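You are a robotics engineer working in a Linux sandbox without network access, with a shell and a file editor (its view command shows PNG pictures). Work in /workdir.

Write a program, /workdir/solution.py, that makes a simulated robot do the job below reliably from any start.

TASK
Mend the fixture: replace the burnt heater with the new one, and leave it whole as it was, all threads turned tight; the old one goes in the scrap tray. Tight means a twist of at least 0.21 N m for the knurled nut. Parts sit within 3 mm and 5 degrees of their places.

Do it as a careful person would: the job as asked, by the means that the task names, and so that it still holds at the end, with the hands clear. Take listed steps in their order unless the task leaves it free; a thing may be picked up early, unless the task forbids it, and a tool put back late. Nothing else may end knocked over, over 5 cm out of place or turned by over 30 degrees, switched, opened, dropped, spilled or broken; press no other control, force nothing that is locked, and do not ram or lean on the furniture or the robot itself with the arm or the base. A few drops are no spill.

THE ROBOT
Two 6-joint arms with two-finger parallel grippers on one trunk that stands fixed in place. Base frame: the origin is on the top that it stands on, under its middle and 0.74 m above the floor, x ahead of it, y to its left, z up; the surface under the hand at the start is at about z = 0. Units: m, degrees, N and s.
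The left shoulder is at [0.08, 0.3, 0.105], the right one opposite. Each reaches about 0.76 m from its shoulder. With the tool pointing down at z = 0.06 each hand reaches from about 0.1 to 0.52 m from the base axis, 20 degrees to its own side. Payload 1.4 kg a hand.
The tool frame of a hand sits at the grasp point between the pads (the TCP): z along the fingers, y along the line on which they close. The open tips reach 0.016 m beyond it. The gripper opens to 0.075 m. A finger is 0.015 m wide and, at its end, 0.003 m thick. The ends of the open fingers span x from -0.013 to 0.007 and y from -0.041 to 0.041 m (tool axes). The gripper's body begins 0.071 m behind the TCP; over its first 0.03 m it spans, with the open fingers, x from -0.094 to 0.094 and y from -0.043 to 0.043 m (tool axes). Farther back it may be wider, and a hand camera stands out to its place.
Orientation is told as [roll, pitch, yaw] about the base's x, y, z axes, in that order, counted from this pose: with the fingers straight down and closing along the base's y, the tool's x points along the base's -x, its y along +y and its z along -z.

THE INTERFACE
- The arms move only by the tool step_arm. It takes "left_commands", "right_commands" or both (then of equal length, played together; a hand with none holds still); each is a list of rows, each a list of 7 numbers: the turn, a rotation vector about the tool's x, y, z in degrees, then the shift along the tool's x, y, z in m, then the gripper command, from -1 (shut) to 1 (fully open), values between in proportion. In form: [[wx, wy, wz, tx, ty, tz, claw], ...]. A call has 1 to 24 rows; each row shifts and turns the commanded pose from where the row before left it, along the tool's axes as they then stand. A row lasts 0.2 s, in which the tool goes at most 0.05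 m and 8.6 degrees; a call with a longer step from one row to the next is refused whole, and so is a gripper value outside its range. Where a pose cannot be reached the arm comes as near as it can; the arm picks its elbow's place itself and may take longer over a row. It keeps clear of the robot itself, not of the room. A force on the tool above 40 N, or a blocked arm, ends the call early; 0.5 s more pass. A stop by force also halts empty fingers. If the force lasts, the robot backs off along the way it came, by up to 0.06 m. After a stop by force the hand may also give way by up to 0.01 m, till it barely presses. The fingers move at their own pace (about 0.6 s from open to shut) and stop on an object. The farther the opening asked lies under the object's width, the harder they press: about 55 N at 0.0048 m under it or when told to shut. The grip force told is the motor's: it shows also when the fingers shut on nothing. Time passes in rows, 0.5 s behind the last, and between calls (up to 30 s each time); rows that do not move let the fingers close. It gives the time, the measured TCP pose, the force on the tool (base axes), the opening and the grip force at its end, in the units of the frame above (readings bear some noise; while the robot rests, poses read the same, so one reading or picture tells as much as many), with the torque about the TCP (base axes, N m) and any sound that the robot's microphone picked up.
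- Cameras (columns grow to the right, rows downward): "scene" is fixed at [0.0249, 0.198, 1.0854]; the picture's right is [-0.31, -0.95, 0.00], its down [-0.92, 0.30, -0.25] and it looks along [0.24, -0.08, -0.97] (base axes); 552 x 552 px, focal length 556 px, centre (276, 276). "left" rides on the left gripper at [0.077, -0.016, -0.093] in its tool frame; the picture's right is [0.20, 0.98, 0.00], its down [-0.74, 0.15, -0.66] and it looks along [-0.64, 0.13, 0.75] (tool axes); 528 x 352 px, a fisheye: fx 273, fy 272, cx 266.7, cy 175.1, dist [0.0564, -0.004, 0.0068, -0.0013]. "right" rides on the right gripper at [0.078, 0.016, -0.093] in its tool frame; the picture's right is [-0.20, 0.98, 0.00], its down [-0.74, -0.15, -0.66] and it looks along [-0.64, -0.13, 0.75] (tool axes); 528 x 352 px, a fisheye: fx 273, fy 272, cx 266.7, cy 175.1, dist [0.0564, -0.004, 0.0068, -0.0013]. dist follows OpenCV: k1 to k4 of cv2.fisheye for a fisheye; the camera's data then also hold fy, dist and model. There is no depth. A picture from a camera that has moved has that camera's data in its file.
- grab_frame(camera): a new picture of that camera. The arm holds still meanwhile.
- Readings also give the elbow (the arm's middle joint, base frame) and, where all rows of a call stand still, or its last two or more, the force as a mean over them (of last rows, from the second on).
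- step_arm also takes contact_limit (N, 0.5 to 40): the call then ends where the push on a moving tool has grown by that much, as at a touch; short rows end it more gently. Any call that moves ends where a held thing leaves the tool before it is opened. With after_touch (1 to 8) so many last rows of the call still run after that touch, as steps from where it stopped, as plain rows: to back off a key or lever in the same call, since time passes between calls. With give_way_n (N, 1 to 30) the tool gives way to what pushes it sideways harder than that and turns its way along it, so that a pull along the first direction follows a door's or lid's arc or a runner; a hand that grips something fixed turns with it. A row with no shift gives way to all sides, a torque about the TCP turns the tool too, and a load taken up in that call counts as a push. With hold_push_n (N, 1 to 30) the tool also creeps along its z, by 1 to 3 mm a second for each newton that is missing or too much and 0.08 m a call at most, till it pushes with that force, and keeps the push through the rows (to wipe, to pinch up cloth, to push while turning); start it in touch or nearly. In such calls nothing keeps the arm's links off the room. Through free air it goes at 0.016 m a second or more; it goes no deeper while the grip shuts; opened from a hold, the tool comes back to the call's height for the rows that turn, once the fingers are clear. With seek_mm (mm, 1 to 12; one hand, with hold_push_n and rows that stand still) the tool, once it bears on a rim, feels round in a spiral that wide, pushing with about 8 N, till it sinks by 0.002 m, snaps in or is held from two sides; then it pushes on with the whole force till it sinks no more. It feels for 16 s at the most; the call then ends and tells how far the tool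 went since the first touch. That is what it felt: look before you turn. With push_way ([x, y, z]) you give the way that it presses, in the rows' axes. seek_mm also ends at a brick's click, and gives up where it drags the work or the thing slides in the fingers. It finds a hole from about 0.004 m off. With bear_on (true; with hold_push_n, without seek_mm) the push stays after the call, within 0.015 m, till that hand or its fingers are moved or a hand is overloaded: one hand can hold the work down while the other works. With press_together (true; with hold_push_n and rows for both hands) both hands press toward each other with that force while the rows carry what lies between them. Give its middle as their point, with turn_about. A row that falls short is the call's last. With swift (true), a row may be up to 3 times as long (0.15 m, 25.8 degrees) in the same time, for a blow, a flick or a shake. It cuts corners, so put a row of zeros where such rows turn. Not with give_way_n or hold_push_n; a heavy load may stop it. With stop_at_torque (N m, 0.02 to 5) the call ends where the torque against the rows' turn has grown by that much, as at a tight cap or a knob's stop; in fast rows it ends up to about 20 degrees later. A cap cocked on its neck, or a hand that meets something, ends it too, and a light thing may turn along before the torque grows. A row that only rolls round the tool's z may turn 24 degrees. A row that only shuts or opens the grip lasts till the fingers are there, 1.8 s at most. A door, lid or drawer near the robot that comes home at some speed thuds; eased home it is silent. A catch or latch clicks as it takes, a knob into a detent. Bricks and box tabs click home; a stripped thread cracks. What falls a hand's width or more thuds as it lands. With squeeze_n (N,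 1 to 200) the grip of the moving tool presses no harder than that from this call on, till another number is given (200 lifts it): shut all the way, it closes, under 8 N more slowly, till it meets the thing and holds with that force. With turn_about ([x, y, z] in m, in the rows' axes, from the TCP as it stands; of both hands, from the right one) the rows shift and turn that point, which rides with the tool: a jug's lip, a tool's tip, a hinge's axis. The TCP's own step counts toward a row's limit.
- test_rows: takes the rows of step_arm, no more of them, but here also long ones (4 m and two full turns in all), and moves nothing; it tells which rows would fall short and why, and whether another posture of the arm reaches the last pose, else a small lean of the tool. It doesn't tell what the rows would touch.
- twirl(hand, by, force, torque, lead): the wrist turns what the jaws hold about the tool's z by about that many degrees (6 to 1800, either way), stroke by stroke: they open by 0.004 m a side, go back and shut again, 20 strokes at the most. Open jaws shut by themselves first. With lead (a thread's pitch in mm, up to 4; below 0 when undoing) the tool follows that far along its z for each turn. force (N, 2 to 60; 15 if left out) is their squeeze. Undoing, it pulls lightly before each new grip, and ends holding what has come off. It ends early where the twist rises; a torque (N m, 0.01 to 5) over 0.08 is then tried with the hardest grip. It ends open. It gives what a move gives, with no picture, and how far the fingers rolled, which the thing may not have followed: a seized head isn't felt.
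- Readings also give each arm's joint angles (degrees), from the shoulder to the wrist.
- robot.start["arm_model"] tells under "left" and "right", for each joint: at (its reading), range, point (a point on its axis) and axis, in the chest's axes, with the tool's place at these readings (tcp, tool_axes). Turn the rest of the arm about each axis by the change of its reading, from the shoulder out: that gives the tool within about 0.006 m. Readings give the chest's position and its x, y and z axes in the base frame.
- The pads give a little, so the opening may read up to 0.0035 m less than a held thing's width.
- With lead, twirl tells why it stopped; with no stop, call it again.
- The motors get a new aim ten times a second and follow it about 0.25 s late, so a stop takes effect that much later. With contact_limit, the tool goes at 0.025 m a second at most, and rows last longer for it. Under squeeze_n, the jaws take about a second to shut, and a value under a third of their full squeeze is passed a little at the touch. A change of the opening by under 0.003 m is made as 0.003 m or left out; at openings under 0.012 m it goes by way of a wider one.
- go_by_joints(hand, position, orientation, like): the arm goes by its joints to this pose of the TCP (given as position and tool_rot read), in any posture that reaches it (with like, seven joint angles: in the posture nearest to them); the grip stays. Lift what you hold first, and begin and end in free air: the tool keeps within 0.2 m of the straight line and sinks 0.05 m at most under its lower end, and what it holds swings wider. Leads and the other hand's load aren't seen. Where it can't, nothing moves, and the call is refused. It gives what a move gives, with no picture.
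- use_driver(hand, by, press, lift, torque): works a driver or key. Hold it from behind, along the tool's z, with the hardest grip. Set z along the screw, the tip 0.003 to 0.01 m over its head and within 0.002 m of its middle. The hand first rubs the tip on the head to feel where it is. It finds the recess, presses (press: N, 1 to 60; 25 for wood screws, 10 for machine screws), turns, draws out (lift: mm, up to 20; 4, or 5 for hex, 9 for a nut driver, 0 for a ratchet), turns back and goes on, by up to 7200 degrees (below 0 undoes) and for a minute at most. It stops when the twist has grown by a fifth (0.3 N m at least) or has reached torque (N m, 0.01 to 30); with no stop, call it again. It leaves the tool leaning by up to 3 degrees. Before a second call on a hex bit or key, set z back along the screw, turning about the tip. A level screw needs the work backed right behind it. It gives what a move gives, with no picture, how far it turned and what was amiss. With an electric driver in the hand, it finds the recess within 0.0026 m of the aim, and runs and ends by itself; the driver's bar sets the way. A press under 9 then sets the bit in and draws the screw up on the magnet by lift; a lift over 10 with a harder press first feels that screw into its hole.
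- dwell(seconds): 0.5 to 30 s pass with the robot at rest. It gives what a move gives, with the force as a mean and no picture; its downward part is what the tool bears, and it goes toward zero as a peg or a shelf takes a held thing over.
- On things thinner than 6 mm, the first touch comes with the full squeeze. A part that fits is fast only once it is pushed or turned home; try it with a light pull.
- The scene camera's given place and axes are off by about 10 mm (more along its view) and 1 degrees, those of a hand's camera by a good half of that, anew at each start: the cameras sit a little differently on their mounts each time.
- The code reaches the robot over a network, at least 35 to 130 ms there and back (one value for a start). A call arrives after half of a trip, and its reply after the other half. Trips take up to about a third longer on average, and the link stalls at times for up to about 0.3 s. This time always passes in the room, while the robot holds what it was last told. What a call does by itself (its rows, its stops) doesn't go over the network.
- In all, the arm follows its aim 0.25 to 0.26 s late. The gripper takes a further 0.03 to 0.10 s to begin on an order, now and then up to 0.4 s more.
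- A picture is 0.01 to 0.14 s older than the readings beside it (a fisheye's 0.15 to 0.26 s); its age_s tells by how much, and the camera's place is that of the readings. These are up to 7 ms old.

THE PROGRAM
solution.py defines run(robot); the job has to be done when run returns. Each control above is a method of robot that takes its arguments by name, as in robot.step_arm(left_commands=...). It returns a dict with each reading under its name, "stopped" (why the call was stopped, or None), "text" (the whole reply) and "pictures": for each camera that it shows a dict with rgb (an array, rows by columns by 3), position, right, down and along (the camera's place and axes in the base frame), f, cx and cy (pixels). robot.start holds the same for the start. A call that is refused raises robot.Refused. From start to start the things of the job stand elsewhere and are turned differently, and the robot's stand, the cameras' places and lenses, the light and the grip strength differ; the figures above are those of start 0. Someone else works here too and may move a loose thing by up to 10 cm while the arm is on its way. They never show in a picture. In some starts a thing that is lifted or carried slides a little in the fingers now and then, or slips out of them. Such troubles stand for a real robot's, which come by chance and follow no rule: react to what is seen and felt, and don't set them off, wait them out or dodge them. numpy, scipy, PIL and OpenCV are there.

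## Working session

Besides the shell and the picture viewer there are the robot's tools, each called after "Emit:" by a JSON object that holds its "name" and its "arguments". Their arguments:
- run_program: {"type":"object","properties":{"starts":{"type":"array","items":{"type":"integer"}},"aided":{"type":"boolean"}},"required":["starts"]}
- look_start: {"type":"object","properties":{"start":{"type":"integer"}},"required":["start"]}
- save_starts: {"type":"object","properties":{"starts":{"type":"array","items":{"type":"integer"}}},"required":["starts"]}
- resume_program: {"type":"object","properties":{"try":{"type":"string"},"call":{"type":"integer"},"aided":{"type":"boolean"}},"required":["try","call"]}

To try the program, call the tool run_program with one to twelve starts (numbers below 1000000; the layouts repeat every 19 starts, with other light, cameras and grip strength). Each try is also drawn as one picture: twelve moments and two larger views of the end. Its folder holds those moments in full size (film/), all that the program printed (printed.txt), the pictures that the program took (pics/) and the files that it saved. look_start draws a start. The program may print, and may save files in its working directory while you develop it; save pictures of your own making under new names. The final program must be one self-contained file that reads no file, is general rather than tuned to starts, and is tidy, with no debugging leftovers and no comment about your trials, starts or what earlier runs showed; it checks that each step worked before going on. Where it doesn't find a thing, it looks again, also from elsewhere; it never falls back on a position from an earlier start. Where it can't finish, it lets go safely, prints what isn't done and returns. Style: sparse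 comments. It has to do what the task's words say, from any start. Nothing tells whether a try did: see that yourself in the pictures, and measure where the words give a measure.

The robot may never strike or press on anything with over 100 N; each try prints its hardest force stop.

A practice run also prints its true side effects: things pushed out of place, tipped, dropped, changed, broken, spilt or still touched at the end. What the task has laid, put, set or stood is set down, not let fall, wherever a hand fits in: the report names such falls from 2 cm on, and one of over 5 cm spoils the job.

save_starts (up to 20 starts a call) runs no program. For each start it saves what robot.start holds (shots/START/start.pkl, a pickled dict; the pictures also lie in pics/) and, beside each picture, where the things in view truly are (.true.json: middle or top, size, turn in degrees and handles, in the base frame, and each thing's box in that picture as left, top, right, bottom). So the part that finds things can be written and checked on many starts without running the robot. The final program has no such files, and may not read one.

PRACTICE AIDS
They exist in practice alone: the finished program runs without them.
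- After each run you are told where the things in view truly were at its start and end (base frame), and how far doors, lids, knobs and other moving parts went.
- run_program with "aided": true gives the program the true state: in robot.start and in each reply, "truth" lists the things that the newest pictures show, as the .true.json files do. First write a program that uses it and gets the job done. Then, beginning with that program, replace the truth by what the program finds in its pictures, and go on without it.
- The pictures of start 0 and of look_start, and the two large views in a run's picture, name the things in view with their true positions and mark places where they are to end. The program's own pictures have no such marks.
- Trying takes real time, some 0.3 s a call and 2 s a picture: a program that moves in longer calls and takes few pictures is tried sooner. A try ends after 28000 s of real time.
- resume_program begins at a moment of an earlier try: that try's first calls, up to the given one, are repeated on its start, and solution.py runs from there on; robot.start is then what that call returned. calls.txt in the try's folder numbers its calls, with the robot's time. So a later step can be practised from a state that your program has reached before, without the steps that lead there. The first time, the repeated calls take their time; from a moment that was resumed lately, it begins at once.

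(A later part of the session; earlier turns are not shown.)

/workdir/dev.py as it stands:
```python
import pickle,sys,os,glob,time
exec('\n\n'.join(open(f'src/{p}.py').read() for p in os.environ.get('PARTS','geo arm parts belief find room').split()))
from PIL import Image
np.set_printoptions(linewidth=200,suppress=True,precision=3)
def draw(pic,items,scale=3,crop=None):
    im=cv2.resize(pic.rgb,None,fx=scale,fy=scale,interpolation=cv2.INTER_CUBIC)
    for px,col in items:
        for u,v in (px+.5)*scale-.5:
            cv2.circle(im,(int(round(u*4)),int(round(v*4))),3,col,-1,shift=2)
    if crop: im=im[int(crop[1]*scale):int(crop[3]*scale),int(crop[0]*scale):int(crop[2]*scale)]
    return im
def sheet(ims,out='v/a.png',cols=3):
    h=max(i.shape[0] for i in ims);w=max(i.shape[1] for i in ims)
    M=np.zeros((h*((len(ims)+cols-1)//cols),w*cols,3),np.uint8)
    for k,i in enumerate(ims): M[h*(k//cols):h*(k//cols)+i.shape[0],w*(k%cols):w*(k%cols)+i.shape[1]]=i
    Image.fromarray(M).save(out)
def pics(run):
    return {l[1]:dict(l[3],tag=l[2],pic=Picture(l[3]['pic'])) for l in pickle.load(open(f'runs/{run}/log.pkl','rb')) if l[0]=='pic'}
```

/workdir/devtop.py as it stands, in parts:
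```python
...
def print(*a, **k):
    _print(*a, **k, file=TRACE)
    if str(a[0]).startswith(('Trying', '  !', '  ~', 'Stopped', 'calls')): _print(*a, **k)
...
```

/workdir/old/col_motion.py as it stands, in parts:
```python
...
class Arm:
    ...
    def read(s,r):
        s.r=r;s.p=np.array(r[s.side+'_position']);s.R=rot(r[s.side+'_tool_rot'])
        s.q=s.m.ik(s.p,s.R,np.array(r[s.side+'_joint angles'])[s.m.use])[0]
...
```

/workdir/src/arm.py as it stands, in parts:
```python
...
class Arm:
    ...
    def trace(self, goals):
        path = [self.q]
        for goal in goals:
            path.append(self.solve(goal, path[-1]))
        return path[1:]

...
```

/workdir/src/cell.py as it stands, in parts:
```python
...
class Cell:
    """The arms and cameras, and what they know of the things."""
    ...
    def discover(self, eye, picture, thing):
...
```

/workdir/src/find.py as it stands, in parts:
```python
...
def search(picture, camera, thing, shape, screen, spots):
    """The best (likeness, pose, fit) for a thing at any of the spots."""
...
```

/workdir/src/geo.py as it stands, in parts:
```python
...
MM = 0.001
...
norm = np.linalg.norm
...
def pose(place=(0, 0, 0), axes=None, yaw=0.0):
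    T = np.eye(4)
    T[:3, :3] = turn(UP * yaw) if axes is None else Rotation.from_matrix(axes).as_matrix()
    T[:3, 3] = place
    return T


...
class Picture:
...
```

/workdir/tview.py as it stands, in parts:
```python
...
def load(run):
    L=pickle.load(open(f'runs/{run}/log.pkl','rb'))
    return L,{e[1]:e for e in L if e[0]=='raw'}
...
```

Emit:
{"name": "run_program", "arguments": {"starts": [1008,1012,1013,1014,1015,1016,1017,1018,1019,1020,1021,1022], "aided": true}}

```text
start 1008: the program ran to its end; ended at 1263 s after 726 calls; force stops 0; side effects: none; picture: runs/028_start1008/film.png
truly, at the start (base frame, m): new heater middle [0.2, 0.065, 0.014], turned -98.0 degrees; sample heat sink middle [0.35, 0.15, 0.059], turned -90.0 degrees; load bar middle [0.35, 0.15, 0.079], turned -90.0 degrees; knurled nut middle [0.35, 0.23, 0.097], turned -90.0 degrees; knurled nut middle [0.35, 0.07, 0.097], turned -90.0 degrees; burnt heater middle [0.35, 0.15, 0.032], turned -90.0 degrees; mend scrap top [0.222, -0.133, 0.004], turned -82.0 degrees; fixture leaflet middle [0.595, 0.189, 0.133], turned -88.0 degrees; wipe carton middle [0.615, -0.29, 0.055], turned -94.0 degrees; scrap tray middle [0.222, -0.133, 0.014], turned -82.0 degrees; solder spool middle [0.64, 0.64, 0.02], turned -70.0 degrees
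truly, at the end (base frame, m): new heater middle [0.35, 0.15, 0.032], turned 0.0 degrees; sample heat sink middle [0.35, 0.15, 0.06], turned -90.0 degrees; load bar middle [0.35, 0.15, 0.079], turned -89.0 degrees; knurled nut middle [0.35, 0.23, 0.097], turned -20.0 degrees; knurled nut middle [0.35, 0.07, 0.097], turned 23.0 degrees; burnt heater middle [0.218, -0.136, 0.018], turned 98.0 degrees; mend scrap top [0.222, -0.133, 0.004], turned -82.0 degrees; scrap tray middle [0.222, -0.133, 0.014], turned -82.0 degrees; fixture leaflet middle [0.595, 0.189, 0.133], turned -88.0 degrees; wipe carton middle [0.615, -0.29, 0.055], turned -94.0 degrees
calls 726 sim 1263.4 real 1080

start 1012: the program ran to its end; ended at 1390 s after 790 calls; force stops 0; side effects: none; picture: runs/028_start1012/film.png
truly, at the start (base frame, m): new heater middle [0.167, 0.074, 0.014], turned -157.0 degrees; sample heat sink middle [0.35, 0.05, 0.059], turned -90.0 degrees; load bar middle [0.35, 0.05, 0.079], turned -90.0 degrees; knurled nut middle [0.35, 0.13, 0.097], turned -90.0 degrees; knurled nut middle [0.35, -0.03, 0.097], turned -90.0 degrees; mend scrap top [0.375, -0.143, 0.004], turned 33.0 degrees; fixture leaflet middle [0.553, 0.211, 0.133], turned -85.0 degrees; scrap tray middle [0.375, -0.143, 0.014], turned 33.0 degrees; wipe carton middle [0.615, -0.39, 0.055], turned -94.0 degrees
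truly, at the end (base frame, m): sample heat sink middle [0.35, 0.05, 0.06], turned -90.0 degrees; load bar middle [0.349, 0.05, 0.079], turned -90.0 degrees; knurled nut middle [0.35, 0.13, 0.097], turned -31.0 degrees; knurled nut middle [0.35, -0.03, 0.097], turned 6.0 degrees; burnt heater middle [0.371, -0.145, 0.018], turned -147.0 degrees; mend scrap top [0.375, -0.143, 0.004], turned 33.0 degrees; scrap tray middle [0.375, -0.143, 0.014], turned 33.0 degrees; fixture leaflet middle [0.553, 0.211, 0.133], turned -85.0 degrees; wipe carton middle [0.615, -0.39, 0.055], turned -94.0 degrees
  ! at [('new heater', [0.1649, 0.0651, 0.1547])]
  ! 373 step_arm stopped in row 6 (left hand): the held thing left the tool; the commanded pose is now the measured one []
Trying again: stopped in row 6 (left hand): the held thing left the tool; the commanded pose is now the measured one
  ! truth [('new heater', [0.158, -0.006, 0.014], -27.0, 0)]
calls 790 sim 1389.6 real 1168

start 1013: the program ran to its end; ended at 1227 s after 697 calls; force stops 0; side effects: none; picture: runs/028_start1013/film.png
truly, at the start (base frame, m): new heater middle [0.227, 0.04, 0.014], turned -41.0 degrees; sample heat sink middle [0.35, 0.05, 0.059], turned -90.0 degrees; load bar middle [0.35, 0.05, 0.079], turned -90.0 degrees; knurled nut middle [0.35, 0.13, 0.097], turned -90.0 degrees; knurled nut middle [0.35, -0.03, 0.097], turned -90.0 degrees; mend scrap top [0.385, -0.144, 0.004], turned 38.0 degrees; scrap tray middle [0.385, -0.144, 0.014], turned 38.0 degrees; fixture leaflet middle [0.563, 0.175, 0.133], turned -81.0 degrees; wipe carton middle [0.615, -0.39, 0.055], turned -94.0 degrees
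truly, at the end (base frame, m): sample heat sink middle [0.35, 0.05, 0.06], turned -90.0 degrees; load bar middle [0.35, 0.05, 0.079], turned -90.0 degrees; knurled nut middle [0.35, 0.13, 0.097], turned -36.0 degrees; knurled nut middle [0.35, -0.03, 0.097], turned 39.0 degrees; burnt heater middle [0.383, -0.145, 0.018], turned 128.0 degrees; mend scrap top [0.385, -0.144, 0.004], turned 38.0 degrees; scrap tray middle [0.385, -0.144, 0.014], turned 38.0 degrees; fixture leaflet middle [0.563, 0.175, 0.133], turned -81.0 degrees; wipe carton middle [0.615, -0.39, 0.055], turned -94.0 degrees
Trying again: the burnt heater wasn't where expected
calls 697 sim 1226.7 real 1040

start 1014: the program ran to its end; ended at 1304 s after 733 calls; force stops 0; side effects: none; picture: runs/028_start1014/film.png
truly, at the start (base frame, m): new heater middle [0.189, 0.075, 0.014], turned -61.0 degrees; sample heat sink middle [0.3, 0.1, 0.059], turned -90.0 degrees; load bar middle [0.3, 0.1, 0.079], turned -90.0 degrees; knurled nut middle [0.3, 0.18, 0.097], turned -90.0 degrees; knurled nut middle [0.3, 0.02, 0.097], turned -90.0 degrees; mend scrap top [0.35, -0.155, 0.004], turned -90.0 degrees; wipe carton middle [0.565, -0.34, 0.055], turned -94.0 degrees; scrap tray middle [0.35, -0.155, 0.014], turned -90.0 degrees; fixture leaflet middle [0.514, 0.194, 0.133], turned -79.0 degrees
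truly, at the end (base frame, m): sample heat sink middle [0.3, 0.1, 0.06], turned -90.0 degrees; load bar middle [0.3, 0.101, 0.079], turned -90.0 degrees; knurled nut middle [0.3, 0.18, 0.097], turned -1.0 degrees; knurled nut middle [0.3, 0.02, 0.097], turned 12.0 degrees; burnt heater middle [0.349, -0.155, 0.018], turned 89.0 degrees; mend scrap top [0.35, -0.155, 0.004], turned -90.0 degrees; scrap tray middle [0.35, -0.155, 0.014], turned -90.0 degrees; fixture leaflet middle [0.514, 0.194, 0.133], turned -79.0 degrees; wipe carton middle [0.565, -0.34, 0.055], turned -94.0 degrees
calls 733 sim 1303.9 real 1093

start 1015: the program ran to its end; ended at 1141 s after 626 calls; force stops 0; side effects: none; picture: runs/028_start1015/film.png
truly, at the start (base frame, m): new heater middle [0.363, -0.48, 0.014], turned 65.0 degrees; sample heat sink middle [0.35, -0.2, 0.059], turned -90.0 degrees; load bar middle [0.35, -0.2, 0.079], turned -90.0 degrees; knurled nut middle [0.35, -0.12, 0.097], turned -90.0 degrees; knurled nut middle [0.35, -0.28, 0.097], turned -90.0 degrees; mend scrap top [0.228, -0.352, 0.004], turned -172.0 degrees; scrap tray middle [0.228, -0.352, 0.014], turned -172.0 degrees; solder spool middle [0.64, 0.29, 0.02], turned -70.0 degrees; fixture leaflet middle [0.54, -0.052, 0.133], turned -78.0 degrees; wipe carton middle [0.615, -0.64, 0.055], turned -94.0 degrees
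truly, at the end (base frame, m): new heater middle [0.349, -0.2, 0.032], turned 90.0 degrees; sample heat sink middle [0.35, -0.2, 0.06], turned -90.0 degrees; load bar middle [0.35, -0.201, 0.079], turned -90.0 degrees; knurled nut middle [0.35, -0.12, 0.097], turned -8.0 degrees; knurled nut middle [0.35, -0.28, 0.097], turned 60.0 degrees; burnt heater middle [0.226, -0.352, 0.018], turned -172.0 degrees; mend scrap top [0.228, -0.352, 0.004], turned -172.0 degrees; scrap tray middle [0.228, -0.352, 0.014], turned -172.0 degrees; solder spool middle [0.64, 0.29, 0.02], turned -70.0 degrees; fixture leaflet middle [0.54, -0.052, 0.133], turned -78.0 degrees
Trying again: the nut wasn't where expected
calls 626 sim 1141.2 real 984

start 1016: the program ran to its end; ended at 1212 s after 694 calls; force stops 0; side effects: none; picture: runs/028_start1016/film.png
truly, at the start (base frame, m): new heater middle [0.194, 0.105, 0.014], turned -88.0 degrees; sample heat sink middle [0.3, 0.1, 0.059], turned -90.0 degrees; load bar middle [0.3, 0.1, 0.079], turned -90.0 degrees; knurled nut middle [0.3, 0.18, 0.097], turned -90.0 degrees; knurled nut middle [0.3, 0.02, 0.097], turned -90.0 degrees; mend scrap top [0.35, -0.155, 0.004], turned -90.0 degrees; fixture leaflet middle [0.532, 0.245, 0.133], turned -89.0 degrees; wipe carton middle [0.565, -0.34, 0.055], turned -94.0 degrees; scrap tray middle [0.35, -0.155, 0.014], turned -90.0 degrees; solder spool middle [0.59, 0.59, 0.02], turned -70.0 degrees
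truly, at the end (base frame, m): sample heat sink middle [0.3, 0.101, 0.06], turned -90.0 degrees; load bar middle [0.3, 0.101, 0.079], turned -90.0 degrees; knurled nut middle [0.3, 0.18, 0.097], turned -9.0 degrees; knurled nut middle [0.3, 0.02, 0.097], turned 19.0 degrees; burnt heater middle [0.35, -0.155, 0.018], turned 90.0 degrees; mend scrap top [0.35, -0.155, 0.004], turned -90.0 degrees; scrap tray middle [0.35, -0.155, 0.014], turned -90.0 degrees; fixture leaflet middle [0.532, 0.245, 0.133], turned -89.0 degrees; wipe carton middle [0.565, -0.34, 0.055], turned -94.0 degrees
calls 694 sim 1212.3 real 1035

start 1017: the program ran to its end; ended at 1308 s after 743 calls; force stops 0; side effects: none; picture: runs/028_start1017/film.png
truly, at the start (base frame, m): new heater middle [0.24, -0.108, 0.014], turned -178.0 degrees; sample heat sink middle [0.35, 0.05, 0.059], turned -90.0 degrees; load bar middle [0.35, 0.05, 0.079], turned -90.0 degrees; knurled nut middle [0.35, 0.13, 0.097], turned -90.0 degrees; knurled nut middle [0.35, -0.03, 0.097], turned -90.0 degrees; burnt heater middle [0.35, 0.05, 0.032], turned -90.0 degrees; mend scrap top [0.34, -0.157, 0.004], turned -180.0 degrees; scrap tray middle [0.34, -0.157, 0.014], turned -180.0 degrees; fixture leaflet middle [0.588, 0.202, 0.133], turned -83.0 degrees; wipe carton middle [0.615, -0.39, 0.055], turned -94.0 degrees
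truly, at the end (base frame, m): new heater middle [0.35, 0.05, 0.032], turned -90.0 degrees; sample heat sink middle [0.351, 0.05, 0.06], turned -90.0 degrees; load bar middle [0.351, 0.05, 0.079], turned -90.0 degrees; knurled nut middle [0.35, 0.13, 0.097], turned -22.0 degrees; knurled nut middle [0.35, -0.03, 0.097], turned 19.0 degrees; burnt heater middle [0.339, -0.157, 0.018], turned 180.0 degrees; mend scrap top [0.34, -0.157, 0.004], turned -180.0 degrees; scrap tray middle [0.34, -0.157, 0.014], turned -180.0 degrees; fixture leaflet middle [0.588, 0.202, 0.133], turned -83.0 degrees; wipe carton middle [0.615, -0.39, 0.055], turned -94.0 degrees
calls 743 sim 1308.5 real 1103

start 1018: the program ran to its end; ended at 1242 s after 692 calls; force stops 0; side effects: none; picture: runs/028_start1018/film.png
truly, at the start (base frame, m): new heater middle [0.277, -0.011, 0.014], turned -149.0 degrees; sample heat sink middle [0.35, 0.15, 0.059], turned -90.0 degrees; load bar middle [0.35, 0.15, 0.079], turned -90.0 degrees; knurled nut middle [0.35, 0.23, 0.097], turned -90.0 degrees; knurled nut middle [0.35, 0.07, 0.097], turned -90.0 degrees; mend scrap top [0.255, -0.16, 0.004], turned -8.0 degrees; fixture leaflet middle [0.571, 0.287, 0.133], turned -88.0 degrees; wipe carton middle [0.615, -0.29, 0.055], turned -94.0 degrees; scrap tray middle [0.255, -0.16, 0.014], turned -8.0 degrees; solder spool middle [0.64, 0.64, 0.02], turned -70.0 degrees
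truly, at the end (base frame, m): sample heat sink middle [0.35, 0.15, 0.06], turned -90.0 degrees; load bar middle [0.349, 0.15, 0.079], turned -90.0 degrees; knurled nut middle [0.35, 0.23, 0.097], turned -33.0 degrees; knurled nut middle [0.35, 0.07, 0.097], turned 30.0 degrees; burnt heater middle [0.252, -0.161, 0.018], turned 172.0 degrees; mend scrap top [0.255, -0.16, 0.004], turned -8.0 degrees; scrap tray middle [0.255, -0.16, 0.014], turned -8.0 degrees; fixture leaflet middle [0.571, 0.287, 0.133], turned -88.0 degrees; wipe carton middle [0.615, -0.29, 0.055], turned -94.0 degrees
calls 692 sim 1241.5 real 1067

start 1019: the program ran to its end; ended at 1263 s after 713 calls; force stops 0; side effects: none; picture: runs/028_start1019/film.png
truly, at the start (base frame, m): new heater middle [0.108, -0.047, 0.014], turned 0.0 degrees; sample heat sink middle [0.35, 0.05, 0.059], turned -90.0 degrees; load bar middle [0.35, 0.05, 0.079], turned -90.0 degrees; knurled nut middle [0.35, 0.13, 0.097], turned -90.0 degrees; knurled nut middle [0.35, -0.03, 0.097], turned -90.0 degrees; mend scrap top [0.4, -0.205, 0.004], turned -90.0 degrees; scrap tray middle [0.4, -0.205, 0.014], turned -90.0 degrees; fixture leaflet middle [0.582, 0.155, 0.133], turned -92.0 degrees; wipe carton middle [0.615, -0.39, 0.055], turned -94.0 degrees
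truly, at the end (base frame, m): new heater middle [0.35, 0.05, 0.032], turned 90.0 degrees; sample heat sink middle [0.35, 0.05, 0.06], turned -90.0 degrees; load bar middle [0.35, 0.05, 0.079], turned -90.0 degrees; knurled nut middle [0.35, 0.13, 0.097], turned -20.0 degrees; knurled nut middle [0.35, -0.03, 0.097], turned 16.0 degrees; burnt heater middle [0.398, -0.205, 0.018], turned 180.0 degrees; mend scrap top [0.4, -0.205, 0.004], turned -90.0 degrees; scrap tray middle [0.4, -0.205, 0.014], turned -90.0 degrees; fixture leaflet middle [0.582, 0.155, 0.133], turned -92.0 degrees; wipe carton middle [0.615, -0.39, 0.055], turned -94.0 degrees
calls 713 sim 1263.1 real 1073

start 1020: the program ran to its end; ended at 1187 s after 635 calls; force stops 0; side effects: none; picture: runs/028_start1020/film.png
truly, at the start (base frame, m): new heater middle [0.259, -0.414, 0.014], turned 122.0 degrees; sample heat sink middle [0.3, -0.25, 0.059], turned -90.0 degrees; load bar middle [0.3, -0.25, 0.079], turned -90.0 degrees; knurled nut middle [0.3, -0.17, 0.097], turned -90.0 degrees; knurled nut middle [0.3, -0.33, 0.097], turned -90.0 degrees; mend scrap top [0.35, -0.505, 0.004], turned -90.0 degrees; solder spool middle [0.59, 0.24, 0.02], turned -70.0 degrees; scrap tray middle [0.35, -0.505, 0.014], turned -90.0 degrees; fixture leaflet middle [0.514, -0.098, 0.133], turned -81.0 degrees
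truly, at the end (base frame, m): new heater middle [0.3, -0.25, 0.032], turned 180.0 degrees; sample heat sink middle [0.3, -0.25, 0.06], turned -90.0 degrees; load bar middle [0.3, -0.25, 0.079], turned -90.0 degrees; knurled nut middle [0.3, -0.17, 0.097], turned -23.0 degrees; knurled nut middle [0.3, -0.33, 0.097], turned 31.0 degrees; burnt heater middle [0.349, -0.504, 0.018], turned -91.0 degrees; mend scrap top [0.35, -0.505, 0.004], turned -90.0 degrees; solder spool middle [0.59, 0.24, 0.02], turned -70.0 degrees; scrap tray middle [0.35, -0.505, 0.014], turned -90.0 degrees; fixture leaflet middle [0.514, -0.098, 0.133], turned -81.0 degrees
calls 635 sim 1186.8 real 1016

start 1021: the program ran to its end; ended at 1285 s after 738 calls; force stops 0; side effects: none; picture: runs/028_start1021/film.png
truly, at the start (base frame, m): new heater middle [0.343, -0.027, 0.014], turned 21.0 degrees; sample heat sink middle [0.35, 0.15, 0.059], turned -90.0 degrees; load bar middle [0.35, 0.15, 0.079], turned -90.0 degrees; knurled nut middle [0.35, 0.23, 0.097], turned -90.0 degrees; knurled nut middle [0.35, 0.07, 0.097], turned -90.0 degrees; mend scrap top [0.182, -0.108, 0.004], turned -157.0 degrees; wipe carton middle [0.615, -0.29, 0.055], turned -94.0 degrees; fixture leaflet middle [0.582, 0.138, 0.133], turned -87.0 degrees; scrap tray middle [0.182, -0.108, 0.014], turned -157.0 degrees; solder spool middle [0.64, 0.64, 0.02], turned -70.0 degrees
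truly, at the end (base frame, m): sample heat sink middle [0.351, 0.15, 0.06], turned -90.0 degrees; load bar middle [0.351, 0.15, 0.079], turned -90.0 degrees; knurled nut middle [0.35, 0.23, 0.097], turned -24.0 degrees; knurled nut middle [0.35, 0.07, 0.097], turned 25.0 degrees; burnt heater middle [0.178, -0.111, 0.018], turned 113.0 degrees; mend scrap top [0.182, -0.108, 0.004], turned -157.0 degrees; scrap tray middle [0.182, -0.108, 0.014], turned -157.0 degrees; wipe carton middle [0.615, -0.29, 0.055], turned -94.0 degrees; fixture leaflet middle [0.582, 0.138, 0.133], turned -87.0 degrees
calls 738 sim 1285.1 real 1094

start 1022: the program ran to its end; ended at 1272 s after 726 calls; force stops 0; side effects: none; picture: runs/028_start1022/film.png
truly, at the start (base frame, m): new heater middle [0.168, -0.108, 0.014], turned -178.0 degrees; sample heat sink middle [0.35, 0.05, 0.059], turned -90.0 degrees; load bar middle [0.35, 0.05, 0.079], turned -90.0 degrees; knurled nut middle [0.35, 0.13, 0.097], turned -90.0 degrees; knurled nut middle [0.35, -0.03, 0.097], turned -90.0 degrees; mend scrap top [0.342, -0.158, 0.004], turned 102.0 degrees; fixture leaflet middle [0.554, 0.187, 0.133], turned -79.0 degrees; scrap tray middle [0.342, -0.158, 0.014], turned 102.0 degrees; wipe carton middle [0.615, -0.39, 0.055], turned -94.0 degrees
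truly, at the end (base frame, m): sample heat sink middle [0.35, 0.05, 0.06], turned -90.0 degrees; load bar middle [0.35, 0.05, 0.079], turned -90.0 degrees; knurled nut middle [0.35, 0.13, 0.097], turned -21.0 degrees; knurled nut middle [0.35, -0.03, 0.097], turned 22.0 degrees; burnt heater middle [0.341, -0.158, 0.018], turned 103.0 degrees; mend scrap top [0.342, -0.158, 0.004], turned 102.0 degrees; scrap tray middle [0.342, -0.158, 0.014], turned 102.0 degrees; fixture leaflet middle [0.554, 0.187, 0.133], turned -79.0 degrees; wipe carton middle [0.615, -0.39, 0.055], turned -94.0 degrees
calls 726 sim 1272.4 real 1091
```

```bash
cd /workdir; for s in 1015 1012 1013; do echo == $s; awk '/^STEP 10/,0' runs/028_start$s/trace.txt | grep -E "rolled|STEP|SEAT|RUN DOWN" | tail -14 | cut -c1-170; done; python3 - <<'E'
import pickle
L=pickle.load(open('/workdir/runs/028_start1015/log.pkl','rb'))
e=[e for e in L if e[0]=='fit' and e[3].get('truth')][-1]
for t in e[3]['truth']:
    if 'nut' in t['name']: print(t)
E
```

```text
== 1015
    591 rolled to 54.8 lag 1.32 [-0.1  0.1  0.6] Tz 0.12 gap 0.0289
    592 rolled to 39.8 lag 1.32 [-0.2  0.1  0.7] Tz 0.09 gap 0.0289
    593 rolled to 24.9 lag 1.45 [-0.2  0.1  0.7] Tz 0.1 gap 0.0289
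    594 rolled to 9.8 lag 1.34 [-0.1  0.3  0.6] Tz 0.12 gap 0.0289
    595 rolled to -5.1 lag 1.43 [-0.3  0.3  0.8] Tz 0.17 gap 0.0289
    596 rolled to -19.2 lag 2.25 [-0.1  0.4  1. ] Tz 0.28 gap 0.0289
    597 rolled to -33.5 lag 2.82 [-0.1  0.3  0.9] Tz 0.45 gap 0.0289
    601 SEAT nut ['0.77/62', '0.77/62'] [ 0.2 -0.2  0.1  0.  -0.  -0. ] expected rise -0.1 [([0.35, -0.12, 0.097], -8.0, 0), ([0.35, -0.28, 0.097], 87.0, 0)]
STEP 11 tighten the first nut
601 1105s RUN DOWN right 0.0
    619 rolled to 101.1 lag 2.58 [-0.1 -0.3 -1.5] Tz 0.44 gap 0.0286
    620 rolled to 88.0 lag 4.38 [-0.1 -0.3 -1.5] Tz 0.63 gap 0.0286
    624 SEAT nut ['0.64/63', '0.64/63'] [-0.1 -0.1  0.2  0.   0.   0. ] expected rise -0.1 [([0.35, -0.12, 0.097], -8.0, 0), ([0.35, -0.28, 0.097], 60.0, 0)]
STEP 12 clear the hands
== 1012
    755 rolled to 54.3 lag -1.00 [ 0.3  0.3 -2.1] Tz 0.13 gap 0.0283
    756 rolled to 39.3 lag -0.91 [ 0.6  0.8 -2.2] Tz 0.1 gap 0.0283
    757 rolled to 24.0 lag -0.66 [ 0.6  0.9 -2.1] Tz 0.1 gap 0.0283
    758 rolled to 9.0 lag -0.74 [ 0.7  1.  -1.9] Tz 0.11 gap 0.0283
    759 rolled to -5.9 lag -0.80 [ 1.1  1.1 -1.9] Tz 0.22 gap 0.0283
    760 rolled to -19.9 lag -1.71 [ 1.7  1.3 -1.6] Tz 0.32 gap 0.0283
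    761 rolled to -33.8 lag -2.62 [ 1.5  0.8 -1.5] Tz 0.48 gap 0.0283
    765 SEAT nut ['0.51/71', '0.51/72'] [ 0.3 -0.   0.2  0.  -0.  -0. ] expected rise -0.1 [([0.35, 0.13, 0.097], -31.0, 0), ([0.35, -0.03, 0.097], 32.0, 0)]
STEP 11 tighten the first nut
765 1348s RUN DOWN right 0.0
    782 rolled to 101.3 lag 2.98 [-0.2  0.4 -1.4] Tz 0.46 gap 0.0286
    783 rolled to 87.2 lag 3.82 [-0.3  0.6 -1.4] Tz 0.62 gap 0.0286
    787 SEAT nut ['0.58/71', '0.58/71'] [ 0.  -0.4 -0.4  0.   0.  -0. ] expected rise -0.1 [([0.35, 0.13, 0.097], -31.0, 0), ([0.35, -0.03, 0.097], 6.0, 0)]
STEP 12 clear the hands
== 1013
    660 rolled to 40.0 lag -1.33 [-0.6  0.6 -0.5] Tz 0.1 gap 0.0286
    661 rolled to 24.8 lag -1.18 [-0.5 -0.  -0.7] Tz 0.08 gap 0.0286
    662 rolled to 9.5 lag -0.90 [-0.4  0.3 -0.6] Tz 0.1 gap 0.0286
    663 rolled to -4.9 lag -1.40 [-0.2 -0.2 -0.4] Tz 0.15 gap 0.0286
    664 rolled to -19.4 lag -1.86 [-0.1 -0.4  0.4] Tz 0.25 gap 0.0284
    665 rolled to -33.7 lag -2.38 [ 0.2 -0.8 -0.1] Tz 0.35 gap 0.0284
    666 rolled to -47.7 lag -3.39 [ 0.1 -0.5  0.1] Tz 0.49 gap 0.0286
    667 rolled to -62.0 lag -4.04 [ 0.2 -0.3  0.3] Tz 0.65 gap 0.0286
    671 SEAT nut ['0.59/77', '0.59/77'] [ 0.1  0.   0.2  0.  -0.   0. ] expected rise -0.2 [([0.35, 0.13, 0.097], -36.0, 0), ([0.35, -0.03, 0.097], 52.0, 0)]
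STEP 11 tighten the first nut
671 1184s RUN DOWN right 0.0
    690 rolled to 101.8 lag 3.53 [-0.9 -0.  -0.3] Tz 0.64 gap 0.0288
    694 SEAT nut ['0.64/65', '0.61/60'] [ 0.2  0.1 -0.5 -0.  -0.  -0. ] expected rise -0.0 [([0.35, 0.13, 0.097], -36.0, 0), ([0.35, -0.03, 0.097], 39.0, 0)]
STEP 12 clear the hands
{'name': 'knurled nut', 'centre': [0.35, -0.12, 0.097], 'size': [0.03, 0.03, 0.024], 'yaw': -8.0, 'tilt': 0, 'foot_top_z': [0.085, 0.109]}
{'name': 'knurled nut', 'centre': [0.35, -0.28, 0.097], 'size': [0.03, 0.03, 0.024], 'yaw': 60.0, 'tilt': 0, 'foot_top_z': [0.085, 0.109]}
```

```bash
cd /workdir && cat > tscan.py <<'E'
import re,glob,sys,numpy as np
for f in sorted(g for r in sys.argv[1:] for g in glob.glob(f'runs/{r}_*/trace.txt')):
    t=open(f).read();out=[]
    def lo(p): 
        v=[float(x) for x in re.findall(p,t)];return '%.2f'%min(v) if v else '-'
    ins=[(m[1].split()[-1],len(re.findall('contact move',m[2]))) for m in re.finditer(r'INSERT ([a-z ]+)\n(.*?)(?:LET GO|SET DOWN|Trying)',t,re.S)]
    tz=[re.findall(r'Tz ([\d.-]+)',re.search(rf'STEP {s} (.*?)STEP {s+1}',t,re.S)[1])[-1] for s in (10,11)] if 'STEP 12' in t else None
    v=[float(x) for x in re.findall(r'fixture (?:NOT SEEN|seen) .*? v ([\d.]+)',t)]
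    print(f[5:-10],'mount',re.findall(r'mount \w+ ([\d.]+)',t),'obs',lo(r'[lr] (?:nut|load bar|heat sink|\w+ heater|tray) seen ([\d.]+)'),'hold',lo(r'hold ([\d.]+)'),'seat',lo(r"SEAT [a-z ]+ \['([\d.]+)"),
      'ins',[i for i in ins if i[1]>2],'none',len(re.findall('search .* NONE',t)),'Tz',tz,'vmax',max(v),'perch',t.count('PERCHED'))
E
python3 tscan.py 028; ls shots | wc -l; ls *.py | tr '\n' ' '; df -h /workdir | tail -1; du -sh runs
```

```text
028_start1008 mount ['0.79', '0.85'] obs 0.44 hold 0.34 seat 0.36 ins [] none 7 Tz ['0.53', '0.55'] vmax 3.3 perch 0
028_start1012 mount ['0.81', '0.76'] obs 0.45 hold 0.39 seat 0.36 ins [('heater', 12)] none 0 Tz ['0.48', '0.62'] vmax 2.7 perch 0
028_start1013 mount ['0.83', '0.65'] obs 0.45 hold 0.37 seat 0.49 ins [] none 0 Tz ['0.65', '0.64'] vmax 3.0 perch 0
028_start1014 mount ['0.79', '0.77'] obs 0.42 hold 0.41 seat 0.40 ins [('heater', 15)] none 0 Tz ['0.61', '0.49'] vmax 4.9 perch 0
028_start1015 mount ['0.82'] obs 0.51 hold 0.37 seat 0.40 ins [] none 1 Tz ['0.45', '0.63'] vmax 2.8 perch 0
028_start1016 mount ['0.81', '0.66'] obs 0.43 hold 0.38 seat 0.34 ins [] none 0 Tz ['0.61', '0.56'] vmax 3.1 perch 0
028_start1017 mount ['0.82', '0.89'] obs 0.47 hold 0.42 seat 0.44 ins [('heater', 3)] none 7 Tz ['0.55', '0.49'] vmax 4.6 perch 0
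028_start1018 mount ['0.79', '0.69'] obs 0.42 hold 0.34 seat 0.30 ins [('nut', 9)] none 0 Tz ['0.65', '0.56'] vmax 2.9 perch 0
028_start1019 mount ['0.87', '0.90'] obs 0.48 hold 0.35 seat 0.46 ins [('heater', 4), ('bar', 7), ('nut', 8)] none 0 Tz ['0.6', '0.55'] vmax 2.1 perch 0
028_start1020 mount ['0.78'] obs 0.48 hold 0.39 seat 0.43 ins [] none 2 Tz ['0.56', '0.55'] vmax 2.5 perch 0
028_start1021 mount ['0.81', '0.91'] obs 0.55 hold 0.45 seat 0.43 ins [('nut', 4)] none 0 Tz ['0.58', '0.54'] vmax 2.7 perch 0
028_start1022 mount ['0.82', '0.88'] obs 0.44 hold 0.33 seat 0.32 ins [('heater', 3), ('bar', 7)] none 0 Tz ['0.47', '0.52'] vmax 2.1 perch 0
59
ana1.py build.py bundle.py dev.py devtop.py exp1.py exp2.py exp3.py exp4.py exp5.py exp6.py fit2.py fit3.py fit4.py fit5.py fit6.py kin.py mont.py solution.py sub.py t.py tband.py tband2.py tbar.py tcalls.py tcol.py terr.py tfind.py tgather.py thold.py tmoved.py tms.py tms2.py tnull.py tnull2.py tring.py tring2.py troom.py trum.py tscan.py tstat.py tview.py tzoom.py /dev/vda        252G   11G   71G  14% /
8.2G	runs
```

Emit:
{"name": "save_starts", "arguments": {"starts": [2000,2001,2002,2003,2004,2005,2006,2007,2008,2009,2010,2011,2012,2013,2014,2015,2016,2017,2018,2019]}}

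```text
shots/2000: start.pkl, pics/000_scene.true.json, pics/000_right.true.json, pics/000_left.true.json
shots/2001: start.pkl, pics/000_scene.true.json, pics/000_right.true.json, pics/000_left.true.json
shots/2002: start.pkl, pics/000_scene.true.json, pics/000_right.true.json, pics/000_left.true.json
shots/2003: start.pkl, pics/000_scene.true.json, pics/000_right.true.json, pics/000_left.true.json
shots/2004: start.pkl, pics/000_scene.true.json, pics/000_right.true.json, pics/000_left.true.json
shots/2005: start.pkl, pics/000_scene.true.json, pics/000_right.true.json, pics/000_left.true.json
shots/2006: start.pkl, pics/000_scene.true.json, pics/000_right.true.json, pics/000_left.true.json
shots/2007: start.pkl, pics/000_scene.true.json, pics/000_right.true.json, pics/000_left.true.json
shots/2008: start.pkl, pics/000_scene.true.json, pics/000_right.true.json, pics/000_left.true.json
shots/2009: start.pkl, pics/000_scene.true.json, pics/000_right.true.json, pics/000_left.true.json
shots/2010: start.pkl, pics/000_scene.true.json, pics/000_right.true.json, pics/000_left.true.json
shots/2011: start.pkl, pics/000_scene.true.json, pics/000_right.true.json, pics/000_left.true.json
shots/2012: start.pkl, pics/000_scene.true.json, pics/000_right.true.json, pics/000_left.true.json
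shots/2013: start.pkl, pics/000_scene.true.json, pics/000_right.true.json, pics/000_left.true.json
shots/2014: start.pkl, pics/000_scene.true.json, pics/000_right.true.json, pics/000_left.true.json
shots/2015: start.pkl, pics/000_scene.true.json, pics/000_right.true.json, pics/000_left.true.json
shots/2016: start.pkl, pics/000_scene.true.json, pics/000_right.true.json, pics/000_left.true.json
shots/2017: start.pkl, pics/000_scene.true.json, pics/000_right.true.json, pics/000_left.true.json
shots/2018: start.pkl, pics/000_scene.true.json, pics/000_right.true.json, pics/000_left.true.json
shots/2019: start.pkl, pics/000_scene.true.json, pics/000_right.true.json, pics/000_left.true.json
```

```bash
cd /workdir && python3 - <<'E'
import re
for s,name in ((1012,'new heater'),(1014,'new heater'),(1018,'nut'),(1019,'nut')):
    t=open(f'runs/028_start{s}/trace.txt').read()
    for m in re.finditer(r'INSERT '+name+r'\n(.*?)(?:LET GO|SET DOWN|Trying)',t,re.S):
        if len(re.findall('contact move',m[1]))>4: print('==',s,name);print('\n'.join(l[:125] for l in m[1].split('\n') if 'fixture' not in l))
E
cat tfind.py
```

```text
== 1012 new heater
    400 hold 0.53 0.57/86 [ 1.2 -0.  27.8] slid [ 0.  -0.1  0.5] [0.  0.6 0. ]
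    402 settled in 2 [0.1 0.7 0.7] [-2.2 -1.7  0.4]
    404 hold 0.63 0.62/87 [ 1.4 -0.3 27.6] slid [ 0.2 -0.3  0.3] [0.2 0.7 0.1]
    409 settled in 4 [ 1.  -0.8  1.3] [-0.5 -0.6  0.3]
    410 hold 0.63 0.63/87 [ 1.4 -0.2 27.5] slid [ 0.2 -0.3  0.3] [0.2 0.6 0.1]
    414 settled in 4 [-0.1  0.4 -0.6] [-0.1 -0.5  0.5]
    415 contact move err [-3.5  2.3  5.5] [0.2 0.3 0.5] z 53.1
    416 contact move err [-5.5  3.5  4.9] [0.4 0.5 0.4] z 52.4
    417 contact move err [-6.6  4.7  4.8] [0.4 0.7 0.2] z 52.4
    418 contact move err [-7.2  5.7  4.7] [0.6 0.9 0.1] z 52.3
    419 contact move err [-0.9  1.6  0.4] [0.1 0.1 0.1] z 62.0
    421 hold 0.64 0.64/87 [ 1.4 -0.2 27.7] slid [ 0.1 -0.3  0.4] [0.1 0.7 0.1]
    426 settled in 4 [ 0.1 -0.5  0.5] [-0.4 -0.6 -0. ]
    427 hold 0.63 0.62/87 [ 1.5 -0.2 27.5] slid [ 0.2 -0.3  0.2] [0.2 0.6 0.1]
    431 settled in 4 [ 0.4 -0.2 -0.9] [-0.3 -0.7 -0.1]
    432 contact move err [-1.2  0.8  5.9] [ 0.  -0.3 -0. ] z 53.4
    433 contact move err [-2.1  1.3  5.5] [ 0.  -0.2 -0. ] z 53.0
    434 contact move err [-2.7  1.9  5.4] [ 0.1  0.2 -0.1] z 52.9
    435 contact move err [-3.1  2.5  5.4] [ 0.1  0.2 -0.1] z 52.9
    436 contact move err [-2.6  2.  -2.3] [0.4 0.6 0.2] z 59.2
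    438 hold 0.66 0.65/87 [ 1.4 -0.2 27.6] slid [ 0.2 -0.3  0.3] [0.1 0.7 0.1]
    443 settled in 4 [-0.5  0.8  0.1] [ 0.  -0.5 -0. ]
    444 hold 0.67 0.67/87 [ 1.6 -0.3 27.3] slid [ 0.4 -0.3 -0. ] [0.2 0.6 0. ]
    448 settled in 4 [ 0.6 -0.5 -1.7] [-0.1 -0.8 -0. ]
    449 contact move err [ 0.7 -1.1  2.3] [-0.1 -0.5 -0.1] z 49.5
    450 contact move err [ 0.7 -1.   4.9] [-0.2 -0.6 -0.1] z 45.1
450 781s 
== 1014 new heater
    350 hold 0.44 0.44/72 [-0.3  0.1 28.7] slid [-0.   0.1  0. ] [-0.   0.3  0.1]
    352 settled in 2 [ 0.4 -0.4  0.8] [ 0.3 -0.9  0.2]
    354 hold 0.52 0.54/74 [ 0.1  0.1 28.4] slid [ 0.5  0.1 -0.3] [-0.   2.5  0.1]
    359 settled in 4 [-0.1  0.3 -0.7] [0.1 0.5 0.1]
    360 hold 0.59 0.59/74 [-0.4  0.1 28.8] slid [-0.1  0.1  0.1] [-0.1  0.2  0.1]
    364 settled in 4 [-0.  -0.1 -0.2] [-0.  -0.1 -0.1]
    365 contact move err [ 1.8 -0.6  4.7] [-0.2 -0.3 -0. ] z 53.5
    366 contact move err [ 3.7 -1.4  4.6] [-0.6 -0.9  0. ] z 53.4
    367 contact move err [ 5.2 -2.3  4.5] [-0.6 -1.1  0. ] z 53.3
    368 contact move err [ 5.9 -2.8  4.6] [-0.8 -1.5  0. ] z 53.4
    369 contact move err [ 0.2 -0.3 -0.8] [-0.  -0.1 -0.1] z 62.0
    371 hold 0.59 0.60/74 [ 0.2  0.1 28.2] slid [ 0.5  0.1 -0.6] [-0.1  2.3  0.1]
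    376 settled in 4 [-0.2  0.4 -0.9] [0.2 0.  0.1]
    377 hold 0.67 0.63/72 [-0.4  0.1 28.9] slid [-0.1  0.   0.1] [-0.1  0.2  0.1]
    381 settled in 4 [0.3 0.1 0.2] [-0.2  0.1  0.1]
    382 contact move err [-0.5  0.6  4.3] [-0.2  0.1  0. ] z 53.1
    383 contact move err [-1.   1.3  3.9] [-0.1  0.1 -0. ] z 52.8
    384 contact move err [-0.8  0.7 10.7] [-0.   0.  -0.1] z 52.5
    385 contact move err [-1.9  1.6  3.5] [-0.   0.1 -0.1] z 52.4
    386 contact move err [-1.3  1.  10.4] [-0.   0.1 -0.1] z 52.2
    387 contact move err [-2.1  1.7  3.6] [-0.   0.  -0.1] z 52.4
    388 contact move err [-1.   1.  10.3] [ 0.1 -0.  -0.1] z 52.2
    389 contact move err [-0.8  1.  -2.9] [0.5 0.4 0.2] z 59.9
    391 hold 0.60 0.62/74 [ 0.2  0.1 28.1] slid [ 0.5  0.1 -0.6] [-0.   2.3  0.1]
    396 settled in 4 [-0.1 -0.4  0.1] [-0.3 -0.  -0.2]
    397 hold 0.67 0.67/74 [ 0.2  0.1 28. ] slid [ 0.5  0.  -0.7] [-0.1  2.3  0.1]
    401 settled in 4 [-0.   0.  -0.4] [-0.1 -0.3 -0.5]
    402 contact move err [1.1 0.  2.4] [-0.3 -0.4 -0. ] z 50.5
    403 contact move err [ 1.  -0.4  4.5] [-0.3 -0.4  0.1] z 45.6
403 721s 
== 1018 nut
    551 hold 0.46 0.46/64 [ 0.1  0.1 21.4] slid [ 0.2  0.1 -0.1] [0.  0.3 0. ]
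    553 settled in 2 [-0.5 -0.3  0.9] [-0.4  0.5 -0.1]
    555 hold 0.38 0.38/64 [-0.   0.  21.6] slid [0. 0. 0.] [0.  0.4 0. ]
    559 settled in 3 [-0.1  0.1 -0.3] [ 0.3 -0.   0.4]
    560 hold 0.39 0.39/63 [-0.  -0.  21.5] slid [ 0. -0.  0.] [-0.   0.3  0. ]
    564 settled in 4 [-0.  -0.6  0.3] [ 0.2 -0.2 -0.1]
    565 contact move err [-1.2 -0.3  6.2] [ 0.3 -0.2 -0.1] z 117.4
    566 contact move err [-2.5 -0.3  5.9] [ 0.2 -0.2 -0.3] z 117.1
    567 contact move err [-3.7 -0.4  6. ] [-0.1 -0.2 -0.1] z 117.2
    568 contact move err [-4.5  0.3  5.9] [-0.1 -0.2  0. ] z 117.2
    569 contact move err [-0.7  0.5 -0.8] [ 0.3 -0.2  0.1] z 124.4
    571 hold 0.37 0.38/64 [-0.   0.  21.5] slid [ 0.1  0.  -0. ] [0.  0.4 0. ]
    576 settled in 4 [ 0.2  0.4 -0.8] [ 0.2 -0.1 -0.2]
    577 hold 0.34 0.35/64 [ 0.  -0.  21.5] slid [ 0.1 -0.  -0. ] [0.  0.3 0. ]
    581 settled in 4 [-0.7 -0.7  0.3] [-0.1  0.2 -0.2]
    582 contact move err [-2.7 -0.4  6.7] [-0.2 -0.3 -0.2] z 117.9
    583 contact move err [-4.8 -0.9  6.4] [-0.2 -0.2 -0.1] z 117.6
    584 contact move err [-3.3 -1.5  2.7] [-0.1  0.3 -0.2] z 113.9
    585 rolled to -112.8 lag -1.77 [ 1.3 -0.5  2.5] Tz 0.15 gap 0.0286
    586 contact move err [ -0.6   0.4 -12.8] [-0.1  0.5 -0.6] z 114.6
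587 1045s 
== 1019 nut
    492 hold 0.51 0.51/61 [ 0.2  0.  22. ] slid [-0.1 -0.   0.2] [ 0.   0.3 -0. ]
    493 settled in 1 [0.3 0.4 1.1] [ 4.2 -5.7  0.4]
    495 hold 0.42 0.42/61 [ 0.2  0.  22. ] slid [-0.1  0.   0.2] [-0.   0.3  0. ]
    500 settled in 4 [ 0.3 -0.1  0.5] [ 1.  -0.9 -0.5]
    501 hold 0.41 0.41/61 [ 0.2 -0.  22. ] slid [-0.1 -0.1  0.2] [ 0.   0.2 -0. ]
    505 settled in 4 [-0.6  0.1 -0.4] [ 1.3 -0.7 -0. ]
    506 contact move err [ 0.  -0.   4.6] [ 0.4 -0.6 -0.2] z 116.3
    507 contact move err [0.4 0.3 4.4] [ 0.4 -0.6 -0.2] z 116.1
    508 contact move err [0.7 0.6 4.4] [ 0.4 -0.6 -0.2] z 116.1
    509 contact move err [1.  0.9 4.3] [ 0.4 -0.6 -0.2] z 116.0
    510 contact move err [ 0.   0.3 -1.4] [ 1.1 -1.2  0.3] z 124.3
    512 hold 0.44 0.45/61 [ 0.2  0.  22. ] slid [-0.1  0.   0.2] [-0.   0.4 -0. ]
    517 settled in 4 [ 0.6  0.  -0.5] [ 1.1 -0.9  0.1]
    518 hold 0.40 0.41/61 [ 0.2 -0.  22. ] slid [-0.1 -0.   0.2] [ 0.   0.4 -0. ]
    518 settled in 0 [ 0.  -0.  -0.3] [ 1.2 -1.   0.3]
    519 contact move err [0.6 0.5 5.3] [ 0.6 -0.5 -0.1] z 117.0
    520 contact move err [0.7 0.8 3.8] [ 0.5 -0.4 -0.1] z 115.5
    521 rolled to -112.2 lag 1.83 [ 1.1 -0.3  1.6] Tz 0.1 gap 0.029
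    522 contact move err [ -0.3  -0.3 -13.1] [-0.7  0.7 -1.2] z 115.0
523 892s 
from dev import *
import json
fx=make_fixture();parts=[make_nut(-80),make_nut(80),make_bar(),make_sink()]
whole=sum((p.shape.moved(p.seat) for p in parts),fx.shape)
new=make_heater('new heater','copper');tray=make_tray()
TR={}
for s in range(59):
    for f in sorted(glob.glob(f'shots/{s}/pics/*.true.json')):
        for t in json.load(open(f))['things']: TR.setdefault(s%19,{})[t['name']]=t
cam=sys.argv[1]
for s in (range(59) if len(sys.argv)<3 else map(int,sys.argv[2:])):
    st=pickle.load(open(f'shots/{s}/start.pkl','rb'));pic=Picture(st['pictures'][cam]);row=[];t0=time.time()
    seen={t['name'] for t in json.load(open(f'shots/{s}/pics/000_{cam}.true.json'))['things']}
    for th,sh,n in((fx,whole,'load bar'),(tray,tray.shape,'scrap tray'),(new,new.shape,'new heater')):
        like,P,fit=search(pic,pic.pose,th,sh,Shape(),((0,-.7),(.55,.7)));t=TR[s%19][n]
        if P is None: row.append('%-36s'%('none'+('' if n in seen else ' (hidden)')));continue
        d=norm(P[:2,3]-t['centre'][:2])/MM
        row.append('%.2f f%.2f n%3d d%3d y%3d %-13s'%(like,fit.found,fit.length,d,wrap(yaw_of(P)-t['yaw']*DEG,th.period)/DEG,('WRONG' if d>45 else '')+('' if n in seen else ' hidden')))
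    print('%2d'%s,' | '.join(row),'%.1fs'%(time.time()-t0))
```

```bash
cd /workdir && cat > tfind2.py <<'E'
import os,sys,json
os.environ['PARTS']='geo arm parts belief find room cell'
exec(open('dev.py').read())
TR={}
for s in range(59):
    for f in sorted(glob.glob(f'shots/{s}/pics/*.true.json')):
        for t in json.load(open(f))['things']: TR.setdefault(s%19,{})[t['name']]=t
class Fake: pass
_s=search;LAST=[]
def search(*a):
    r=_s(*a);LAST.append(r);return r
for s in range(int(sys.argv[1]),int(sys.argv[2])):
    r=Fake();r.start=pickle.load(open(f'shots/{s}/start.pkl','rb'));c=Cell(r);pic=Picture(r.start['pictures']['scene']);row=[];bad=False
    seen={t['name'] for t in json.load(open(f'shots/{s}/pics/000_scene.true.json'))['things']}
    for th,n in((c.fixture,'load bar'),(c.tray,'scrap tray'),(c.new,'new heater')):
        ok=c.discover(c.scene,pic,th);t=TR[s%19][n];like=LAST[-1][0]
        d=norm(th.pose[:2,3]-t['centre'][:2])/MM if ok else 0
        row.append('%-22s'%('%.2f '%like+(('WRONG %d'%d if d>45 else 'ok') if ok else 'none')+('' if n in seen else ' hidden')));bad|=not ok or d>45 or like<.48
    if bad: print(s,s%19,' | '.join(row))
E
python3 tfind2.py 2000 2020
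```

```text
2003 8 0.59 ok                | 0.27 none              | 0.10 none             
2008 13 0.53 ok                | 0.40 ok                | 0.45 ok               
2009 14 0.64 ok                | 0.78 ok                | 0.48 ok               
2017 3 0.61 ok                | 0.74 ok                | 0.48 ok               
2018 4 0.63 ok                | 0.35 none              | 0.52 ok               
```

Emit:
{"name": "save_starts", "arguments": {"starts": [2020,2021,2022,2023,2024,2025,2026,2027,2028,2029,2030,2031,2032,2033,2034,2035,2036,2037,2038,2039]}}

```text
shots/2020: start.pkl, pics/000_scene.true.json, pics/000_right.true.json, pics/000_left.true.json
shots/2021: start.pkl, pics/000_scene.true.json, pics/000_right.true.json, pics/000_left.true.json
shots/2022: start.pkl, pics/000_scene.true.json, pics/000_right.true.json, pics/000_left.true.json
shots/2023: start.pkl, pics/000_scene.true.json, pics/000_right.true.json, pics/000_left.true.json
shots/2024: start.pkl, pics/000_scene.true.json, pics/000_right.true.json, pics/000_left.true.json
shots/2025: start.pkl, pics/000_scene.true.json, pics/000_right.true.json, pics/000_left.true.json
shots/2026: start.pkl, pics/000_scene.true.json, pics/000_right.true.json, pics/000_left.true.json
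shots/2027: start.pkl, pics/000_scene.true.json, pics/000_right.true.json, pics/000_left.true.json
shots/2028: start.pkl, pics/000_scene.true.json, pics/000_right.true.json, pics/000_left.true.json
shots/2029: start.pkl, pics/000_scene.true.json, pics/000_right.true.json, pics/000_left.true.json
shots/2030: start.pkl, pics/000_scene.true.json, pics/000_right.true.json, pics/000_left.true.json
shots/2031: start.pkl, pics/000_scene.true.json, pics/000_right.true.json, pics/000_left.true.json
shots/2032: start.pkl, pics/000_scene.true.json, pics/000_right.true.json, pics/000_left.true.json
shots/2033: start.pkl, pics/000_scene.true.json, pics/000_right.true.json, pics/000_left.true.json
shots/2034: start.pkl, pics/000_scene.true.json, pics/000_right.true.json, pics/000_left.true.json
shots/2035: start.pkl, pics/000_scene.true.json, pics/000_right.true.json, pics/000_left.true.json
shots/2036: start.pkl, pics/000_scene.true.json, pics/000_right.true.json, pics/000_left.true.json
shots/2037: start.pkl, pics/000_scene.true.json, pics/000_right.true.json, pics/000_left.true.json
shots/2038: start.pkl, pics/000_scene.true.json, pics/000_right.true.json, pics/000_left.true.json
shots/2039: start.pkl, pics/000_scene.true.json, pics/000_right.true.json, pics/000_left.true.json
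```

Emit:
{"name": "save_starts", "arguments": {"starts": [2040,2041,2042,2043,2044,2045,2046,2047,2048,2049,2050,2051,2052,2053,2054,2055,2056,2057,2058,2059]}}

```text
shots/2040: start.pkl, pics/000_scene.true.json, pics/000_right.true.json, pics/000_left.true.json
shots/2041: start.pkl, pics/000_scene.true.json, pics/000_right.true.json, pics/000_left.true.json
shots/2042: start.pkl, pics/000_scene.true.json, pics/000_right.true.json, pics/000_left.true.json
shots/2043: start.pkl, pics/000_scene.true.json, pics/000_right.true.json, pics/000_left.true.json
shots/2044: start.pkl, pics/000_scene.true.json, pics/000_right.true.json, pics/000_left.true.json
shots/2045: start.pkl, pics/000_scene.true.json, pics/000_right.true.json, pics/000_left.true.json
shots/2046: start.pkl, pics/000_scene.true.json, pics/000_right.true.json, pics/000_left.true.json
shots/2047: start.pkl, pics/000_scene.true.json, pics/000_right.true.json, pics/000_left.true.json
shots/2048: start.pkl, pics/000_scene.true.json, pics/000_right.true.json, pics/000_left.true.json
shots/2049: start.pkl, pics/000_scene.true.json, pics/000_right.true.json, pics/000_left.true.json
shots/2050: start.pkl, pics/000_scene.true.json, pics/000_right.true.json, pics/000_left.true.json
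shots/2051: start.pkl, pics/000_scene.true.json, pics/000_right.true.json, pics/000_left.true.json
shots/2052: start.pkl, pics/000_scene.true.json, pics/000_right.true.json, pics/000_left.true.json
shots/2053: start.pkl, pics/000_scene.true.json, pics/000_right.true.json, pics/000_left.true.json
shots/2054: start.pkl, pics/000_scene.true.json, pics/000_right.true.json, pics/000_left.true.json
shots/2055: start.pkl, pics/000_scene.true.json, pics/000_right.true.json, pics/000_left.true.json
shots/2056: start.pkl, pics/000_scene.true.json, pics/000_right.true.json, pics/000_left.true.json
shots/2057: start.pkl, pics/000_scene.true.json, pics/000_right.true.json, pics/000_left.true.json
shots/2058: start.pkl, pics/000_scene.true.json, pics/000_right.true.json, pics/000_left.true.json
shots/2059: start.pkl, pics/000_scene.true.json, pics/000_right.true.json, pics/000_left.true.json
```

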